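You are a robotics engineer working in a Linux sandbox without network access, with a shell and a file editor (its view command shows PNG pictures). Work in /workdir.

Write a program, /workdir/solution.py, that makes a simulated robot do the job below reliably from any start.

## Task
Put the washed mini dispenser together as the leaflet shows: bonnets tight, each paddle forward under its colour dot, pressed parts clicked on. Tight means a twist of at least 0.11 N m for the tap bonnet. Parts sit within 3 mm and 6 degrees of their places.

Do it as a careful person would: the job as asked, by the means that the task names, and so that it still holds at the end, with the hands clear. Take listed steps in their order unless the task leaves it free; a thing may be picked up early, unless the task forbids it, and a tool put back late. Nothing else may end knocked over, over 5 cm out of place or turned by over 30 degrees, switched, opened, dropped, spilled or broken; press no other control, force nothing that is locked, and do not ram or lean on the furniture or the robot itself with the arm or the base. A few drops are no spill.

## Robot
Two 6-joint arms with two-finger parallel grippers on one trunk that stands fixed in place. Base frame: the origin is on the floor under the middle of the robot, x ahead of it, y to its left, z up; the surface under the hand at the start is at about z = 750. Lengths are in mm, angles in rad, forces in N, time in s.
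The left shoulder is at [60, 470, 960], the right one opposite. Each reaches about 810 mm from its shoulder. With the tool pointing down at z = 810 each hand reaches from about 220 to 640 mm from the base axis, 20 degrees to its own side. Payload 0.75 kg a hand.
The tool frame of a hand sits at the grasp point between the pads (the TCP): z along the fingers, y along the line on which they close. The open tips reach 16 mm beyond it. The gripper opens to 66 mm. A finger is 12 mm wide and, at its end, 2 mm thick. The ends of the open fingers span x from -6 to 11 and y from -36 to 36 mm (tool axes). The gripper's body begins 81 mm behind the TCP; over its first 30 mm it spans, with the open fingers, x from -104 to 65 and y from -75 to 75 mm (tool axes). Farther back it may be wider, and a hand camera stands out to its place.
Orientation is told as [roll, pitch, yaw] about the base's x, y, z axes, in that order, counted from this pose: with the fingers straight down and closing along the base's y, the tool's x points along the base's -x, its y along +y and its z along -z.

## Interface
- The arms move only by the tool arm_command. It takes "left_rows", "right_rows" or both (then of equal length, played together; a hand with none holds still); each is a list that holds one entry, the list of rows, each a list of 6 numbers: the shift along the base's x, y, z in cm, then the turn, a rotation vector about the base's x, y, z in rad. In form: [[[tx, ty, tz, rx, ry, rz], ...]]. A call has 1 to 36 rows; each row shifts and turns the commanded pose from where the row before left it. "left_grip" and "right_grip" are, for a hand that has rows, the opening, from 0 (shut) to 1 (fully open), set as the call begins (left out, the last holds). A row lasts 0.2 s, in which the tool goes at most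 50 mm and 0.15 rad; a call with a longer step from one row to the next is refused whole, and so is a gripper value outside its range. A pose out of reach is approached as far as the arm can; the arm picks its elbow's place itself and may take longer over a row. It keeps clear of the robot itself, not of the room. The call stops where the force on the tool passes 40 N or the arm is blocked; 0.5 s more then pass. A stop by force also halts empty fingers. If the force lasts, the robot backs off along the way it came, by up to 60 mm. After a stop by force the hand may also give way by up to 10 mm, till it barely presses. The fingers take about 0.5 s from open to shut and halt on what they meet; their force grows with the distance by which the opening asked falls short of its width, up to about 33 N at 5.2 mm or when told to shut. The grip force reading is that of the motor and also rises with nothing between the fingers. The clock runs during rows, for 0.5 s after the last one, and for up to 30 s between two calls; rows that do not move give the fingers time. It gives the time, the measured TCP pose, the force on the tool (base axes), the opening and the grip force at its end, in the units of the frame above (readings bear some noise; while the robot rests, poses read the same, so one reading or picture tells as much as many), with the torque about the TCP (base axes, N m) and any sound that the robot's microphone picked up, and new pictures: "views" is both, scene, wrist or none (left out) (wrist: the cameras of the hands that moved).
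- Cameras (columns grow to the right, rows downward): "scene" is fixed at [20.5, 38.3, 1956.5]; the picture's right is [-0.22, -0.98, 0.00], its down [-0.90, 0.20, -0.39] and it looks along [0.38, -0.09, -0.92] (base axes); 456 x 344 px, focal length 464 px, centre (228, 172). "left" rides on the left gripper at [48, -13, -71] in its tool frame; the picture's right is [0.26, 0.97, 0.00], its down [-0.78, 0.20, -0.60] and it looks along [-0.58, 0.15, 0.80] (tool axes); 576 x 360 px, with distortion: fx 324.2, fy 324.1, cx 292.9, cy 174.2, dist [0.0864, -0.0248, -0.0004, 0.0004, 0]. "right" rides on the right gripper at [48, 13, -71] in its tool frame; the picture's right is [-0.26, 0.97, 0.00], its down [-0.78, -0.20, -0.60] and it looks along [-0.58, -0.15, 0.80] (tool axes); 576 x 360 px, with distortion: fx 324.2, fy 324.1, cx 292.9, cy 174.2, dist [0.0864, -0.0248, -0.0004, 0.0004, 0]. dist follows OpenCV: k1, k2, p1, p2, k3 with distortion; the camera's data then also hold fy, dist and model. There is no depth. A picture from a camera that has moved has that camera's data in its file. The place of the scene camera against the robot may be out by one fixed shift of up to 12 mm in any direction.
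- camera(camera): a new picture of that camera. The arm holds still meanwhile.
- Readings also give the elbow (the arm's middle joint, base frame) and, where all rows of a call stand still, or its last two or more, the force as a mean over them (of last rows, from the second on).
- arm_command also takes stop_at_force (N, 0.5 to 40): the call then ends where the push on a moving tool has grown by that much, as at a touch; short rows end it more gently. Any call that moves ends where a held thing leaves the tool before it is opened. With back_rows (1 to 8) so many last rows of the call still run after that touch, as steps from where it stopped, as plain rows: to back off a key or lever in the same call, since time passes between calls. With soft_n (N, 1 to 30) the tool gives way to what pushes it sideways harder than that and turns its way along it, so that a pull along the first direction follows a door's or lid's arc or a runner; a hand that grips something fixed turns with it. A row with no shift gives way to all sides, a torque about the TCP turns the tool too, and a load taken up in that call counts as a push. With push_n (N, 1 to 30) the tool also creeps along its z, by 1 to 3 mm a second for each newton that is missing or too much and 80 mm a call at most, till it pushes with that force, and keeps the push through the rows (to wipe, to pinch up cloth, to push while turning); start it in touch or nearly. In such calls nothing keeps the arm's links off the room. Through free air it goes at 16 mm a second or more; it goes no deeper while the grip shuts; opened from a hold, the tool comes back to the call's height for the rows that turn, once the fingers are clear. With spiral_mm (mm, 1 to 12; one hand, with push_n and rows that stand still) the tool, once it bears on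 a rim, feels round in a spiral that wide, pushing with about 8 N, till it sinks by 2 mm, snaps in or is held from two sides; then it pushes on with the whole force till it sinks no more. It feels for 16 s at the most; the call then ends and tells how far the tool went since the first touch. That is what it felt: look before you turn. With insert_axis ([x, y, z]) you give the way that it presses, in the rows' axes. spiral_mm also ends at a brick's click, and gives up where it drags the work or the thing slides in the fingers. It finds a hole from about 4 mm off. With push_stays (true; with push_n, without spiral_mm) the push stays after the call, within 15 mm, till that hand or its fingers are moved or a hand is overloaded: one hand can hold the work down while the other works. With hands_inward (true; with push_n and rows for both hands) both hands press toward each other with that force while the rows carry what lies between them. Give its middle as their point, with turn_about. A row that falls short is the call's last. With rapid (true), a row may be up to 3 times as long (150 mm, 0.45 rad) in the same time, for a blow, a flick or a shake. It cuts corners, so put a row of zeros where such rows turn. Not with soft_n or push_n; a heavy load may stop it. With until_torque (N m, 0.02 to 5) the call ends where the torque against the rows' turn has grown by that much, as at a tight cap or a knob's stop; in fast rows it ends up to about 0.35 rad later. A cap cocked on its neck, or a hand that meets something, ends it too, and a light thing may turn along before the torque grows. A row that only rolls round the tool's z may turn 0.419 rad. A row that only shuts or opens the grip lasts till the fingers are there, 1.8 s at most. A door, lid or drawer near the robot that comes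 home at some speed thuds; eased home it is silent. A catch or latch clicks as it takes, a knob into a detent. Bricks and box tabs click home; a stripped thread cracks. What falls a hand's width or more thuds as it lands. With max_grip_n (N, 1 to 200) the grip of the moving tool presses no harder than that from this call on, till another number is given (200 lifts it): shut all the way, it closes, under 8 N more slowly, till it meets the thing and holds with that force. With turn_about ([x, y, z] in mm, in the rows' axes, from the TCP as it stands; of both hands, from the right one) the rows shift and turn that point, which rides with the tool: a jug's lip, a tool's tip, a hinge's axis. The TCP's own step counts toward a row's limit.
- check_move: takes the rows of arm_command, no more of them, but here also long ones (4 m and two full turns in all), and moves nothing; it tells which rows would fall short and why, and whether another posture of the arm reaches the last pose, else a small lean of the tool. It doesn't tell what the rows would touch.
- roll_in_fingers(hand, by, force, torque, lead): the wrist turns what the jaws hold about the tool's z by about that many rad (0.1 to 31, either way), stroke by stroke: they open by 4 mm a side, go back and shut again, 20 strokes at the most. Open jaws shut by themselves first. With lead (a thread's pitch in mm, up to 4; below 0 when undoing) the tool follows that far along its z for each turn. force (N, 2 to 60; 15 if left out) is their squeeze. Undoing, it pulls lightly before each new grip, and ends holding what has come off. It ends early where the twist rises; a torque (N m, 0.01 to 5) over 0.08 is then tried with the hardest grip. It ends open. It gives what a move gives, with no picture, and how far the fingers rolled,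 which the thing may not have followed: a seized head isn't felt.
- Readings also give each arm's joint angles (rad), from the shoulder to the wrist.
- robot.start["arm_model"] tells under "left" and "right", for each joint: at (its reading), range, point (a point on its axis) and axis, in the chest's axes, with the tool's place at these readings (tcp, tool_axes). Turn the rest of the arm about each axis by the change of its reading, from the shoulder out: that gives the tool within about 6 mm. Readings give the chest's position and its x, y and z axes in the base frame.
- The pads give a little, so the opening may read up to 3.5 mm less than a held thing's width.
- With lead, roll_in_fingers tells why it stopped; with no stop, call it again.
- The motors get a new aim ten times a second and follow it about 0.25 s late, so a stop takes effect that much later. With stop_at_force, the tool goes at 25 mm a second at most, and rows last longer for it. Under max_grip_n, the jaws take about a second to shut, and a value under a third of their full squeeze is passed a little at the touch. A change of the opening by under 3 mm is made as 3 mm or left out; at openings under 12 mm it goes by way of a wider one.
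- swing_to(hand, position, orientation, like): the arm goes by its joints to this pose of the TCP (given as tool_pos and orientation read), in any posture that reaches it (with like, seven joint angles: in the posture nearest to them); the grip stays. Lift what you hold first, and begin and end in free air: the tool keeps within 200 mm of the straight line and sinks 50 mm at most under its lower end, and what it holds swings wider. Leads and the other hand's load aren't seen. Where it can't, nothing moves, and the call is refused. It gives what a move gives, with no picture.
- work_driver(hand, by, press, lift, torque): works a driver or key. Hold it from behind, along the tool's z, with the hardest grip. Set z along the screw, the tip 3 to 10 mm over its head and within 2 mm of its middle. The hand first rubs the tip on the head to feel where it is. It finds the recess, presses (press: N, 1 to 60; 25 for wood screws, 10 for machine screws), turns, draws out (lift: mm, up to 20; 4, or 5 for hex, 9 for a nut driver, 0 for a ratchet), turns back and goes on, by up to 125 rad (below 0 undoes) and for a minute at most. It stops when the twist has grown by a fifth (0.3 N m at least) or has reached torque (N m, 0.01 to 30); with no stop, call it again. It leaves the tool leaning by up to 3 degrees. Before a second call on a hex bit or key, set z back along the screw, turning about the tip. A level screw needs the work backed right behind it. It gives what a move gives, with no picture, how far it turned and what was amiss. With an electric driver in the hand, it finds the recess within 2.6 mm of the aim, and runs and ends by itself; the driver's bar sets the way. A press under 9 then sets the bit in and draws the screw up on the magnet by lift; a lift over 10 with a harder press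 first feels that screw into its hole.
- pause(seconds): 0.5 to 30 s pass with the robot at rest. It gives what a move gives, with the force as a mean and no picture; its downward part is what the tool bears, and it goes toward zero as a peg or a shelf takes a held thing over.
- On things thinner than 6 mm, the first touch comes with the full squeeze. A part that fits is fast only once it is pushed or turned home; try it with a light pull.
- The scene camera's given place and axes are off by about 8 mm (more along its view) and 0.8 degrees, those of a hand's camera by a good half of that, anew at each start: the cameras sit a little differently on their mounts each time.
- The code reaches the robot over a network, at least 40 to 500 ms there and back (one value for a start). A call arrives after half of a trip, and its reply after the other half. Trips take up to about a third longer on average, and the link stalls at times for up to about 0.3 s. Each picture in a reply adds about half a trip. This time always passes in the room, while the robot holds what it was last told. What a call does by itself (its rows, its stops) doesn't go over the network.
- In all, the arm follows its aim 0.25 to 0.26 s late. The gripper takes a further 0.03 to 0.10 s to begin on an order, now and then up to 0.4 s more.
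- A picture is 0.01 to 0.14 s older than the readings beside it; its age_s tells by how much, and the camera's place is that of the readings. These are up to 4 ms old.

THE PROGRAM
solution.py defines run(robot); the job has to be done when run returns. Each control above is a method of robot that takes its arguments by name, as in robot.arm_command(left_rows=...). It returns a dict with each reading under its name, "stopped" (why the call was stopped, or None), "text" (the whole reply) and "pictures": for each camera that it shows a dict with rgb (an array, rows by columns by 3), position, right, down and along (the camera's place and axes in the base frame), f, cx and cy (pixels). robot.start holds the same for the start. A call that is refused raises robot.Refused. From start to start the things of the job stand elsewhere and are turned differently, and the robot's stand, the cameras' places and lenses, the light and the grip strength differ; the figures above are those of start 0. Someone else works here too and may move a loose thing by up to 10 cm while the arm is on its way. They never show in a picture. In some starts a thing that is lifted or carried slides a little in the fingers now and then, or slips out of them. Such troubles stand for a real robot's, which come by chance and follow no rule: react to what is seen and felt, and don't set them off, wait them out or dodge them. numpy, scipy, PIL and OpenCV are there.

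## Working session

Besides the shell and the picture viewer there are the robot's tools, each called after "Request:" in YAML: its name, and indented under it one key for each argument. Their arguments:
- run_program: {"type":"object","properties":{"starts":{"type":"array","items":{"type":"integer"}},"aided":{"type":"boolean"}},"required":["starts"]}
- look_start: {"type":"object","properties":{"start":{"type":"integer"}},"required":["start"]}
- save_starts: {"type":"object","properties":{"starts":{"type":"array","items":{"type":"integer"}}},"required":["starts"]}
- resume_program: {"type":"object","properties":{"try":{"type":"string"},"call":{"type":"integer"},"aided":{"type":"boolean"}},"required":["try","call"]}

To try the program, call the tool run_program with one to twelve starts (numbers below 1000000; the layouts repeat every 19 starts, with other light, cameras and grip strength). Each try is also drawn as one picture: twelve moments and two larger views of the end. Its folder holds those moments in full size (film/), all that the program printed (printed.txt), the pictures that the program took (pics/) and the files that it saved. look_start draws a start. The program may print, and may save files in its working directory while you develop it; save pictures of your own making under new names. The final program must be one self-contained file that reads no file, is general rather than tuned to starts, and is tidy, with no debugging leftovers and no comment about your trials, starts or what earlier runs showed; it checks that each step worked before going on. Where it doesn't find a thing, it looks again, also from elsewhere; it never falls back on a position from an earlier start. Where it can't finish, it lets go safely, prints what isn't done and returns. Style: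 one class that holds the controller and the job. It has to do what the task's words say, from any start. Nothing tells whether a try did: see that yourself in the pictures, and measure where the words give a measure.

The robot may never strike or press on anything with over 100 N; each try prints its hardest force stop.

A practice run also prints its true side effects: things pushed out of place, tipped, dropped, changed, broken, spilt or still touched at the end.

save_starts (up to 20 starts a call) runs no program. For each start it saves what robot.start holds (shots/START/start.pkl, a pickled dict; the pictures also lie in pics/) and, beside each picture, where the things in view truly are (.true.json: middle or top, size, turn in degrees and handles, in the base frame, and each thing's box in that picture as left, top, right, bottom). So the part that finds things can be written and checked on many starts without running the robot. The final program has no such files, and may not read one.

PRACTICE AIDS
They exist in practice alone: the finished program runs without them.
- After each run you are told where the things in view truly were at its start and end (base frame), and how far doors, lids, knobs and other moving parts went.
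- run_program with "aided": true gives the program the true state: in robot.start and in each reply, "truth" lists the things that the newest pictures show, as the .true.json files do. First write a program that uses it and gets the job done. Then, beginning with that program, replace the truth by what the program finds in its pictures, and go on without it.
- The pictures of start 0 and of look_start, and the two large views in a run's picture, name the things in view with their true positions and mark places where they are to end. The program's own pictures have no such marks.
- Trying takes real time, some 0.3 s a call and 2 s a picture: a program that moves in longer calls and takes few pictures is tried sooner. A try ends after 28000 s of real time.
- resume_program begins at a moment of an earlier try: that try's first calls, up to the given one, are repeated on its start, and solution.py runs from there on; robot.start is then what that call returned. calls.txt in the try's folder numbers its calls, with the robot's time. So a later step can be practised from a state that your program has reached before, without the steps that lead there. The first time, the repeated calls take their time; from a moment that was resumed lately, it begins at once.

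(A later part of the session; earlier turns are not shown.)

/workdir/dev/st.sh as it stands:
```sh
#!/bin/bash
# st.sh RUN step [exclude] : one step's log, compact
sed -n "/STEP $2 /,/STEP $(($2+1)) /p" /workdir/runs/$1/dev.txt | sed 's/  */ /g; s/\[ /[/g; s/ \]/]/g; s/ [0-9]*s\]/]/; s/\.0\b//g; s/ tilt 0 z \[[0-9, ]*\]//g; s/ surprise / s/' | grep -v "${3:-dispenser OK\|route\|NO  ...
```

```bash
cd /workdir && dev/st.sh 037_start164 10 'dispenser OK\|route\|NO None\|spot \|plan \|pan OK\|grille OK\|collar OK\|spike OK\|filter OK\|plunger OK\|spring OK' 260 | sed -n '/strokes/,$p' | cut -c1-250 | head -60
```

```text
[478] strokes [('r', 0, 0), ('r', 0, -0.7), ('r', 0, -1.3), ('r', 0, -1.8), ('r', 4, 0.7), ('r', 5, 2.1), ('r', 6, 3.2), ('r', 7, 4), ('r', 7, 4.4), ('r', 8, 4.9), ('l', 0, -1), ('l', 6, 2), ('l', 10, 6.3), ('l', 10, 7), ('l', 11, 6.4), ('l', 11, 6.6
[481] pic 132 left bonnet OK share 0.66 n 191 s1.7 step [0.29 0.02 -0.35 0.02 0.1 0.11]
[481] pic 132 left bonnet OK share 0.68 n 190 s1.4 step [0.32 0.06 -0.58 0.04 0.12 0.13]
[481] pic 132 left bonnet OK share 0.69 n 191 s0.8 step [0.37 0.09 -0.78 0.1 0.22 0.31]
[481] bonnet [-0.19 -0.41 6.76 0.19 0.44 -0.1]
[484] stroke 0 6 twist -0.01 off [0.51 0.02 19.29] <[443, 32, 929] yaw 105> <[533, -17, 870] yaw -91> F [-8.7 9.8 0.1] w 31.5 q3 1.15 lag [4. 21. -3. -7. 6. 10.] Tz 0.08 
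[486] stroke 1 5.6 twist -0.01 off [0.44 -0.13 21.63] <[443, 31, 928] yaw 32> <[533, -17, 870] yaw -91> F [-9.9 11. 0.5] w 31.8 q3 1.15 lag [4. 27. -3. -6. 7. 10.] Tz 0.06 
[488] stroke 2 5.2 twist -0.02 off [-0.09 -0.66 22.58] <[443, 31, 928] yaw -42> <[533, -18, 870] yaw -91> F [-7.9 9.5 2.8] w 31.6 q3 1.15 lag [4. 29. -4. -2. 6. 13.] Tz 0.03 
[490] stroke 3 4.8 twist -0.04 off [-0.15 -1.24 20.5] <[442, 30, 927] yaw -114> <[532, -18, 870] yaw -90> F [-6.8 7.4 1.1] w 31.5 q3 1.15 lag [4. 27. -7. 1. 12. 6.] Tz 0.05 
[492] pic 133 left bonnet OK share 0.55 n 190 s1.5 step [0.21 0.23 -0.41 -0.17 0.02 0.13]
[492] pic 133 left bonnet OK share 0.56 n 190 s1.5 step [0.22 0.19 -0.71 -0.04 0.07 0.14]
[492] pic 133 left bonnet OK share 0.65 n 193 s1.6 step [-0.17 0.15 -1.94 0.46 -0.11 -0.27]
[492] bonnet [-1.39 -0.61 5.56 0.3 0.44 -0.]
[493] stroke 4 6 twist -0.03 off [-0.77 -1.13 21.2] <[442, 30, 927] yaw 173> <[532, -18, 870] yaw -90> F [-11.3 12.6 -0.5] w 32 q3 1.13 lag [5. 21. 4. -4. -3. 15.] Tz 0.04 
[495] stroke 5 5.6 twist 0.08 off [-0.77 -2.38 23.03] <[441, 29, 927] yaw 100> <[532, -19, 870] yaw -90> F [-9. 9.1 0.5] w 31.5 q3 1.14 lag [6. 26. 2. -2. 5. 21.] Tz 0.03 
[497] stroke 6 5.2 twist -0.01 off [-1.11 -1.91 21.18] <[441, 29, 926] yaw 28> <[532, -19, 870] yaw -90> F [-6.8 6.1 3.8] w 32.1 q3 1.14 lag [5. 25. -1. 1. 5. 12.] Tz 0.07 
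[499] stroke 7 4.8 twist -0.03 off [-1.3 -2.38 20.98] <[441, 29, 926] yaw -45> <[532, -19, 870] yaw -90> F [-7.2 7.1 3.2] w 31.6 q3 1.13 lag [5. 21. 7. 3. -3. 11.] Tz 0.05 
[501] pic 134 left bonnet OK share 0.71 n 187 s1.8 step [0. -0.85 0.08 0.24 0.04 -0.09]
[501] pic 134 left bonnet OK share 0.73 n 186 s1.7 step [-0.01 -0.86 -0.12 0.37 0.01 -0.12]
[501] pic 134 left bonnet OK share 0.75 n 186 s0.9 step [-0.02 -0.9 -0.34 0.6 -0.01 -0.14]
[501] bonnet [-0.24 -0.15 3.59 0.16 0.16 -0.]
[502] stroke 8 4.4 twist -0.02 off [0.08 -1. 20.99] <[441, 28, 925] yaw -117> <[532, -19, 870] yaw -90> F [-8.4 9.7 0.7] w 32 q3 1.14 lag [3. 25. -3. -0. 8. 13.] Tz 0.01 
[504] stroke 9 4 twist 0.04 off [-1.28 -0.26 20.47] <[441, 28, 925] yaw 168> <[531, -19, 870] yaw -89> F [-11.9 13.3 2.5] w 31.8 q3 1.14 lag [5. 26. 0. -5. -3. 15.] Tz 0.1 
[506] stroke 10 3.6 twist 0.00 off [-1.45 -2.36 19.15] <[440, 27, 925] yaw 95> <[531, -20, 870] yaw -89> F [-9.6 9.9 1.3] w 31.8 q3 1.14 lag [5. 24. -2. 4. 7. 12.] Tz 0.04 
[508] stroke 11 3.2 twist -0.04 off [-1.61 -2.65 18.21] <[440, 27, 924] yaw 22> <[531, -20, 870] yaw -89> F [-10.2 10.2 0.7] w 32 q3 1.14 lag [7. 20. 6. -1. -1. 10.] Tz 0.07 
[510] pic 135 left bonnet OK share 0.68 n 190 s1.6 step [-0.02 -0.93 0.24 0.24 0.03 -0.09]
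[510] pic 135 left bonnet OK share 0.70 n 190 s1.4 step [-0.02 -0.94 0.09 0.33 -0. -0.1]
[510] pic 135 left bonnet OK share 0.73 n 190 s0.8 step [-0.04 -0.97 -0.09 0.52 -0.01 -0.11]
[510] bonnet [-0.16 -0.15 1.85 0.17 0.14 0.]
[511] stroke 12 2.8 twist 0.04 off [0.24 -1.14 18.55] <[440, 27, 924] yaw -49> <[531, -20, 870] yaw -89> F [-7.7 8.2 1.] w 31.5 q3 1.14 lag [3. 24. -1. -2. 7. 12.] Tz 0.08 
[513] stroke 13 2.4 twist -0.06 off [-1. 0.53 17.94] <[439, 26, 923] yaw -124> <[531, -20, 870] yaw -89> F [-12.4 13.9 3.2] w 32.1 q3 1.15 lag [2. 26. -3. 2. -1. 5.] Tz 0.03 
[515] stroke 14 2 twist 0.43 off [-1.05 -2.42 17.23] <[439, 25, 923] yaw 168> <[530, -21, 870] yaw -89> F [-9.4 8.8 1.2] w 31.5 q3 1.14 lag [6. 22. 3. 0. 4. 41.] Tz 0.48 
[517] >> stopped in row 26 (left hand): the held thing left the tool; the commanded pose is now the measured one
[517] stroke 15 1.6 twist -0.02 off [-6.9 -1.49 11.03] <[437, 2, 923] yaw 173> <[533, -35, 870] yaw -83> F [0.2 -0.6 2.1] w 0 q3 1.16 lag [0. 0. 0. 0. 0. 0.] Tz -0.03 
[522] pic 136 right dispenser NO share 0.22 n 154 s0.9 step [0.75 -0.66 -0.46 0.05 0.04 -0.03]
[525] pic 138 right bonnet OK share 0.93 n 67 s1.4 step [-0.35 -0.9 0.66 -0.09 0.01 0.01]
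[525] misfit bonnet [0.23 -0.26 0.59 -0.03 -0.09 -0.] False <[437, 2, 923] yaw 175> <[533, -35, 870] yaw -83>
[525] strokes [('r', 0, 0), ('r', 0, -0.7), ('r', 0, -1.3), ('r', 8, 5.2), ('r', 9, 6.3), ('r', 9, 6.8), ('r', 10, 7.2), ('r', 10, 7.5), ('r', 10, 7.7), ('r', 6, 2.7), ('l', 0, -1), ('l', 0, -1.7), ('l', 4, -0.1), ('l', 7, 3.1), ('l', 8, 4), ('l', 8,
[527] pic 139 right bonnet OK share 0.92 n 149 s2.1 step [1.02 -0.69 -0.53 0.52 -0.08 -0.18]
[527] bonnet [0.19 -0.26 0.35 0.1 0.4 -0.01]
[530] stroke 0 -0.4 twist 0.16 off [-0.78 0.72 13.51] <[437, 2, 923] yaw 173> <[533, -35, 870] yaw -83> F [-0.2 -2.4 -1.3] w 31.6 q3 1.41 lag [2. 2. 3. -5. 6. 18.] Tz 0.25 
[532] stroke 1 -0.5 twist 0.04 off [-0.11 1.2 14.49] <[437, 1, 923] yaw 174> <[532, -35, 870] yaw -83> F [2.8 -0.4 -2.5] w 31.8 q3 1.41 lag [3. 3. 4. -13. 9. 29.] Tz 0.23 
[534] stroke 2 -0.7 twist 0.08 off [0.84 1.87 16.] <[436, 1, 923] yaw 174> <[532, -35, 870] yaw -83> F [2.2 1.9 0.6] w 32 q3 1.41 lag [3. 3. 7. -11. 11. 28.] Tz 0.24 
[536] stroke 3 -0.8 twist 0.14 off [-0.41 1.45 14.71] <[436, 1, 923] yaw 174> <[532, -35, 870] yaw -83> F [4. 2. -1.5] w 31.8 q3 1.41 lag [1. 3. 5. -6. 7. 22.] Tz 0.36 
[538] pic 140 right bonnet OK share 0.85 n 216 s1.5 step [-0.03 0.1 -0.54 0.27 0.03 0.04]
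[538] pic 140 right bonnet OK share 0.91 n 217 s1.4 step [-0.05 0.1 -0.64 0.31 -0. 0.04]
[538] pic 140 right bonnet OK share 0.90 n 217 s0.8 step [-0.06 0.11 -0.84 0.4 -0.06 0.05]
[538] bonnet [-0.16 -0.34 0.08 0.21 0.21 -0.01]
[540] stroke 4 -0.9 twist 0.07 off [0.89 0.16 15.07] <[436, 0, 923] yaw 174> <[532, -35, 870] yaw -83> F [0.3 -1.4 -2.3] w 31.6 q3 1.41 lag [6. 2. 8. -13. 4. 28.] Tz 0.17 
[542] stroke 5 -1.1 twist 0.19 off [1.43 1.29 16.36] <[435, 0, 923] yaw 174> <[531, -36, 870] yaw -82> F [6.8 6.6 0.4] w 31.8 q3 1.41 lag [5. 3. 9. -16. 8. 33.] Tz 0.39 
[544] stroke 6 -1.2 twist 0.10 off [1.33 0.74 16.78] <[434, -1, 923] yaw 174> <[531, -36, 870] yaw -82> F [4.7 3.5 -0.6] w 31.8 q3 1.41 lag [5. 5. 7. -13. 8. 25.] Tz 0.21 
[546] stroke 7 -1.3 twist 0.14 off [1.21 1.04 16.1] <[434, -1, 923] yaw 175> <[531, -36, 870] yaw -82> F [4. 1.8 -0.3] w 31.6 q3 1.41 lag [5. 3. 9. -16. 6. 30.] Tz 0.31 
[548] pic 141 right bonnet OK share 0.86 n 220 s1.2 step [0.19 0.26 -0.43 0.14 0.03 0.14]
[548] pic 141 right bonnet OK share 0.87 n 220 s1 step [0.21 0.25 -0.46 0.17 0.04 0.19]
[548] pic 141 right bonnet OK share 0.89 n 221 s0.6 step [0.21 0.25 -0.57 0.24 0.02 0.23]
[548] bonnet [-0.16 -0.02 0.21 0.19 0.02 -0.]
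[550] misfit bonnet [-0.16 -0.02 0.21 0.19 0.02 -0.] True <[434, -2, 923] yaw 175> <[531, -37, 870] yaw -82>
[550] CHECKPOINT done 10 bonnet 550
[550] STEP 11 bonnet
```

```bash
cd /workdir && dev/st.sh 037_start156 4 'dispenser OK\|route\|NO None\|spot \|plan \|grille OK\|collar OK\|spike OK\|filter OK\|plunger OK\|spring OK' 230 | head -90
```

```text
[195] STEP 4 pan
[195] displaced [0.19 -0.07 -0.]
[195] displaced [0.19 -0.07 -0.]
[195] take right pan 5.7 lean 0 here 2.9 there 2.7 q [0.74 0.67 1.52 0.03 0.95 -0.8]
[197] pic 53 right pan OK share 0.97 n 282 s2.5 step [-1.96 0.28 -0.08 0.09 0.07 -0.03]
[200] at grasp [0.44 -0.43 -0.4 -0.16 0.09 -0.38]
[201] width 1.9 29.5
[203] pic 54 right pan OK share 0.91 n 57 s2.8 step [0.17 0.37 -2.15 0.73 -0.02 0.52]
[203] pic 54 right pan OK share 0.91 n 56 s1.7 step [0.24 0.43 -2.24 0.55 0.14 0.51]
[203] pic 54 right pan OK share 0.93 n 55 s1.8 step [-0.35 0.15 -1.83 -0.22 -4.05 -2.23]
[203] spin merit 3.394947456437603
[205] pic 55 right pan OK share 0.77 n 56 s0.7 step [0.04 -0.17 -0.09 -0.09 0.19 -0.09]
[205] pic 55 right pan OK share 0.82 n 57 s0.6 step [-0.08 -0.66 -0.1 0.61 0.05 -0.08]
[205] pic 55 right pan OK share 0.86 n 56 s0.4 step [0.12 -0.11 -0.06 -0.15 0.31 -0.2]
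[205] seen F [0.7 1.9 2.6] w 1.9 q3 1.52 lag [-4. 17. 4. -2. 3. -4.] part [-27.6 0.29 32.5 -0.26 -0.7 0.08] Tz 0.01 <[438, -144, 800] yaw -89 tilt 1 z [787, 814]> 
[208] pic 56 right pan OK share 0.84 n 58 s0.9 step [0.06 0.09 -0.13 -0.35 0.18 -0.06]
[208] pic 56 right pan OK share 0.86 n 56 s0.7 step [0.13 0.22 -0.06 -0.43 0.24 -0.09]
[208] pic 56 right pan OK share 0.84 n 57 s1.3 step [0.75 1.9 1.03 -0.79 0.48 -0.26]
[208] seen F [0.4 0.1 2.3] w 1.9 q3 1.51 lag [0. 20. 0. 2. 0. -2.] part [-25.19 -0.19 15.21 -0.19 -0.36 -0.14] Tz -0.02 <[440, -145, 782] yaw -89> 
[210] settled F [-1.5 -0.7 0.6] w 1.9 q3 1.51 lag [0. 8. 2. -0. -5. -2.] part [-26.29 0.01 11.71 0.13 -0.39 -0.3] Tz 0.01 <[439, -144, 779] yaw -89 tilt 1 z [766, 792]> 
[211] lower 8 0 0 F [-0.4 -1.2 6.5] w 1.9 q3 1.51 lag [0. 29. 0. 2. -1. -4.] part [-24.5 1.04 8.08 -0.27 -0.62 -0.47] Tz 0.02 <[440, -143, 776] yaw -90 tilt 3 z [760, 792]> 
[212] lower 8 0 0 F [-3.3 -4.3 11.2] w 1.9 q3 1.51 lag [0. 34. 0. 0. -6. -1.] part [-24.46 1.06 7.13 -0.27 -0.62 -0.52] Tz -0.05 <[440, -143, 775] yaw -90 tilt 4 z [758, 792]> 
[213] lower 8 2.5 0 F [-5.5 -6.2 11.7] w 1.9 q3 1.51 lag [0. 38. 2. 1. -4. -2.] part [-24.42 1.05 6.17 -0.27 -0.62 -0.64] Tz -0.02 <[440, -143, 775] yaw -90 tilt 4 z [757, 792]> 
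[214] lower 8 2 [2.84 -1.64 0.] F [-5.2 -2.2 14.7] w 1.9 q3 1.51 lag [-8. 37. 2. 0. -6. -4.] part [-23.94 1.39 6.23 -0.4 -0.74 -0.87] Tz -0.04 <[441, -142, 775] yaw -90 tilt 4 z [757, 792]> 
[215] lower 8 2 [-0. -3.27 0.] F [-3. 0.1 12.] w 1.9 q3 1.51 lag [-7. 37. 4. -2. 10. 0.] part [-23.94 1.86 6.69 -0.33 -0.81 -0.93] Tz 0.04 <[441, -142, 775] yaw -90 tilt 4 z [757, 792]> 
[216] lower 8 2 [-2.84 -1.64 0.] F [-1.1 -2.6 10.] w 1.9 q3 1.51 lag [2. 37. 2. 1. 11. 0.] part [-24.98 0.53 6.48 0.09 -0.68 -1.18] Tz 0.04 <[440, -143, 775] yaw -90 tilt 4 z [757, 792]> 
[217] lower 8 2 [-2.84 1.64 0.] F [1.2 -1.3 14.1] w 1.9 q3 1.51 lag [9. 37. 2. 0. -1. 0.] part [-25.29 0.25 5.97 0.17 -0.61 -1.18] Tz -0.08 <[440, -143, 775] yaw -90 tilt 4 z [757, 792]> 
[218] lower 8 5 0 F [-1.9 -2.9 16.4] w 2.2 q3 1.51 lag [-2. 43. 4. 1. -6. 0.] part [-25.42 1.47 6.02 0.05 -0.72 -1.06] Tz -0.04 <[440, -143, 775] yaw -90 tilt 4 z [757, 792]> 
[219] lower 8 2 [0. 3.27 0.] F [-4.9 -5.6 15.] w 2.2 q3 1.51 lag [4. 37. 2. 4. -12. -7.] part [-24.92 2.16 6.17 -0.25 -0.74 -1.22] Tz -0.07 <[441, -142, 775] yaw -90 tilt 4 z [757, 793]> 
[220] lower 8 2 [2.84 1.64 0.] F [-3.8 -3.9 15.] w 1.9 q3 1.51 lag [-1. 38. 4. 1. -9. -8.] part [-22.11 2.87 7.05 -0.98 -0.78 -1.3] Tz -0.02 <[442, -141, 775] yaw -90 tilt 4 z [757, 793]> 
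[221] lower 8 7.5 0 F [0. 0.4 17.1] w 2.2 q3 1.51 lag [-0. 50. 7. 6. 12. 0.] part [-22.4 2.84 7.01 -0.91 -0.77 -1.33] Tz 0.02 <[442, -141, 775] yaw -90 tilt 5 z [757, 793]> 
[222] spin merit 2.947164610261331
[224] pic 57 right pan OK share 0.82 n 57 s3 step [0.02 0.11 0.02 -1.76 0.26 0.35]
[224] pic 57 right pan OK share 0.86 n 57 s0.9 step [0.07 0.38 0. -2.55 0.47 0.38]
[224] pic 57 right pan OK share 0.89 n 56 s1 step [-0.29 -0.71 -0.72 -2.52 0.42 0.41]
[224] seen F [6.7 6.9 -5.5] w 1.9 q3 1.52 lag [-4. -19. -2. 3. 9. -10.] part [-28.59 -1.15 33.23 -0.47 -2.85 -0.38] Tz -0.02 <[437, -146, 800] yaw -89 tilt 3 z [784, 817]> 
[227] pic 58 right pan OK share 0.88 n 58 s0.4 step [-0.02 -0.14 -0.09 -0.03 0.04 0.06]
[227] pic 58 right pan OK share 0.91 n 65 s2.6 step [0.24 -1.1 3.03 -0.79 1.14 -0.08]
[227] pic 58 right pan OK share 0.95 n 61 s1.2 step [0. -1.52 2.96 -0.38 0.88 0.11]
[227] seen F [-6.2 -7.6 14.2] w 1.9 q3 1.48 lag [1. 33. 1. 4. -5. -11.] part [-24.33 0.05 21.89 -0.58 -0.79 -1.53] Tz -0.11 <[440, -144, 789] yaw -90 tilt 1 z [775, 802]> 
[230] settled F [-1. -1. 1.] w 1.9 q3 1.48 lag [0. 8. 0. -1. -4. 2.] part [-26.48 -0.19 11.37 0.2 -0.65 -0.85] Tz -0.06 <[439, -144, 778] yaw -90 tilt 1 z [765, 791]> 
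[231] lower 8 0 0 F [-5.2 -4.4 7.7] w 1.9 q3 1.48 lag [0. 28. -2. 0. -2. 0.] part [-25.71 0.61 6.57 -0. -0.86 -0.82] Tz -0.06 <[440, -143, 775] yaw -90 tilt 4 z [758, 791]> 
[232] lower 8 0 0 F [-4.2 -4.2 12.1] w 1.9 q3 1.48 lag [0. 34. 2. 0. -10. 0.] part [-25.14 1.15 7.09 -0.09 -0.93 -0.82] Tz -0.09 <[440, -143, 775] yaw -90 tilt 4 z [758, 792]> 
[233] lower 8 2.5 0 F [-11.3 -10.5 15.] w 1.9 q3 1.48 lag [0. 38. 4. 1. -8. -2.] part [-24.86 1.36 6.62 -0.09 -0.93 -0.94] Tz -0.06 <[440, -143, 775] yaw -90 tilt 4 z [757, 792]> 
[234] lower 8 2 [2.84 -1.64 0.] F [-5.4 -1.9 17.4] w 1.9 q3 1.48 lag [-7. 38. 2. 1. -10. -2.] part [-24.23 0.54 6.63 -0.1 -0.93 -1.17] Tz -0.07 <[441, -143, 775] yaw -90 tilt 4 z [757, 792]> 
[235] lower 8 2 [-0. -3.27 0.] F [-4.1 -4.5 9.7] w 1.9 q3 1.48 lag [-2. 36. 3. -6. 4. -1.] part [-25.12 0.29 5.92 0.01 -0.63 -1.02] Tz -0.09 <[441, -143, 775] yaw -90 tilt 4 z [757, 792]> 
[236] lower 8 5 0 F [-2.8 -3. 17.6] w 1.9 q3 1.48 lag [0. 43. 6. 1. -8. -0.] part [-24.55 0.82 6.44 -0.07 -0.71 -1.02] Tz -0.07 <[441, -143, 775] yaw -90 tilt 4 z [757, 792]> 
[237] lower 8 2 [-2.84 -1.64 0.] F [-1.6 -2.9 11.3] w 2.2 q3 1.48 lag [0. 37. 2. 8. 10. -2.] part [-24.88 0.46 6.42 0. -0.63 -1.14] Tz 0.02 <[441, -143, 775] yaw -90 tilt 4 z [757, 792]> 
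[238] lower 8 2 [-2.84 1.64 0.] F [-1.1 -4.3 13.4] w 1.9 q3 1.47 lag [10. 37. 4. 1. -3. -4.] part [-24.96 0.28 6.42 0.07 -0.55 -1.37] Tz -0.1 <[441, -143, 775] yaw -90 tilt 4 z [757, 792]> 
[239] lower 8 2 [0. 3.27 0.] F [-5.4 -7.7 19.2] w 2.2 q3 1.47 lag [8. 38. 4. 3. -16. -5.] part [-23.82 0.75 7.02 -0.17 -0.64 -1.59] Tz -0.07 <[441, -143, 775] yaw -90 tilt 4 z [757, 793]> 
[240] lower 8 2 [2.84 1.64 0.] F [-7.9 -7.7 19.1] w 2.2 q3 1.47 lag [0. 39. -0. 1. -16. -3.] part [-23.92 0.6 6.53 -0.22 -0.68 -1.76] Tz -0.16 <[441, -143, 775] yaw -90 tilt 5 z [757, 793]> 
[241] lower 8 7.5 0 F [-7.6 -7. 18.4] w 2.2 q3 1.47 lag [0. 49. 7. 8. -3. -2.] part [-23.61 0.87 6.56 -0.3 -0.76 -1.87] Tz 0.02 <[441, -143, 775] yaw -90 tilt 5 z [757, 793]> 
[243] spin merit 2.971836465682844
[246] set F [-0.8 -0.9 6.8] w 1.9 q3 1.16 lag [0. 26. -3. -1. -1. 0.] part [-0.29 0.56 5.38 -0.01 0.07 0.05] Tz -0.04 <[623, -415, 769] yaw -88 tilt 3 z [754, 785]> 
[247] set F [2.8 0.1 12.7] w 1.9 q3 1.17 lag [-0. 40. -4. -4. -0. 4.] part [0.59 0.87 2.33 0.05 -0.32 0.32] Tz -0.12 <[623, -415, 766] yaw -88> 
[251] pic 59 right pan OK share 0.97 n 289 s1.5 step [-0.46 2.23 1.26 0.03 0.24 -0.09]
[255] take right pan 5.7 lean 0 here 2.9 there 2.8 q [0.74 0.67 1.51 0.03 0.95 -0.79]
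[257] pic 62 right pan OK share 0.98 n 287 s0.5 step [0.11 0.2 0.33 -0.02 -0.03 0.03]
[259] at grasp [0.89 -0.08 -1.41 -0.15 0.22 -0.59]
[260] width 1.9 30
[262] pic 63 right pan OK share 0.86 n 63 s0.7 step [0.09 -0.36 0.21 0.22 0.57 -0.02]
[262] pic 63 right pan OK share 0.89 n 62 s0.4 step [0.1 -0.32 0.26 0.22 0.55 -0.03]
[262] pic 63 right pan OK share 0.85 n 62 s0.2 step [0.1 -0.35 0.22 0.24 0.56 -0.01]
[262] spin merit 3.434002874469537
[265] pic 64 right pan OK share 0.90 n 63 s0.5 step [0.04 0.04 0.16 -0.12 0.08 -0.02]
[265] seen F [-0.5 0.3 2.8] w 1.9 q3 1.53 lag [-0. 18. 5. -2. 1. 7.] part [-26.29 -0.52 33.09 -0.3 -0.84 0.34] Tz 0.02 <[438, -146, 803] yaw -89 tilt 1 z [790, 816]> 
[268] pic 65 right pan OK share 0.87 n 63 s0.2 step [0. 0.05 -0.04 -0.02 -0.02 0.03]
[268] pic 65 right pan OK share 0.90 n 62 s0.1 step [-0. 0.05 -0.05 -0.03 -0.02 0.04]
[268] pic 65 right pan OK share 0.89 n 63 s0.1 step [0.02 0.08 -0.03 0.02 -0.01 0.05]
[268] seen F [-1.4 -1.5 2.5] w 1.9 q3 1.52 lag [0. 17. 1. -1. -1. -2.] part [-26.06 -0.01 13.76 -0.02 0.09 0.02] Tz -0.01 <[438, -144, 785] yaw -89 tilt 1 z [772, 797]> 
[268] settled F [-1.4 -1.5 2.5] w 1.9 q3 1.52 lag [0. 17. 1. -1. -1. -2.] part [-26.06 -0.01 13.76 -0.02 0.09 0.02] Tz -0.01 <[438, -144, 785] yaw -89 tilt 1 z [772, 797]> 
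[269] lower 8 0 0 F [0.1 -1.1 2.7] w 1.9 q3 1.52 lag [0. 22. -1. 0. 1. 0.] part [-25.77 0.31 6.36 -0.02 0.09 0.03] Tz -0.01 <[438, -144, 777] yaw -89 tilt 1 z [764, 789]> 
[270] lower 8 0 0 F [0.8 -1.6 3.1] w 1.9 q3 1.52 lag [-2. 21. 0. 2. 3. 0.] part [-25.54 1.44 0.72 -0.16 0.07 0.22] Tz 0.02 <[439, -144, 771] yaw -89 tilt 1 z [758, 783]> 
[274] pic 66 right pan OK share 0.89 n 278 s0.8 step [-0.73 -0.73 -0.47 0.13 0.19 0.15]
[274] misfit pan [-25.44 0.97 -0.05 0.26 0.06 0.16] False <[439, -144, 770] yaw -89> <[554, -144, 870] yaw -90>
[274] tool merit 3.1728118534117575 [0.97 0.68 1.69 -0.91 0.82 2.02] 38.00000000000001
[276] push in 2 [-1.46 1.97 -1.09 -0.03 0.18 -0.06] <[465, -144, 770] yaw -90> <[554, -144, 870] yaw -90> F [-8. -5.1 4.] w 0 q3 1.69 lag [-12. 14. -3. -8. -8. 0.] Tz -0.11 
[277] push in 6 [-1.37 -0.48 -2.27 -0.13 -0.02 -0.02] <[465, -144, 770] yaw -90> <[554, -144, 870] yaw -90> F [-0.2 9.4 -4.8] w 0 q3 1.70 lag [-18. -25. -0. -7. -3. -6.] Tz -0.18 
[279] pic 67 right pan NO share 0.69 n 376 s1.5 step [0.13 -1.06 -0.46 0.17 0.59 0.09]
[279] pic 67 right pan NO share 0.67 n 377 s1.1 step [0.04 -1.02 -0.26 0.17 0.65 0.12]
[279] pic 67 right pan NO share 0.59 n 353 s4.4 step [3.42 2.64 -9.16 -2.71 1.67 1.51]
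[281] pic 68 right pan OK share 0.96 n 403 s2 step [0.56 -1.13 -0.19 0.38 -0.25 0.09]
[281] misfit pan [-0.74 -0.05 -0.87 0.19 0.27 -0.26] True <[465, -144, 770] yaw -90> <[554, -144, 870] yaw -90>
[281] CHECKPOINT done 4 pan 281
[281] STEP 5 grille
```

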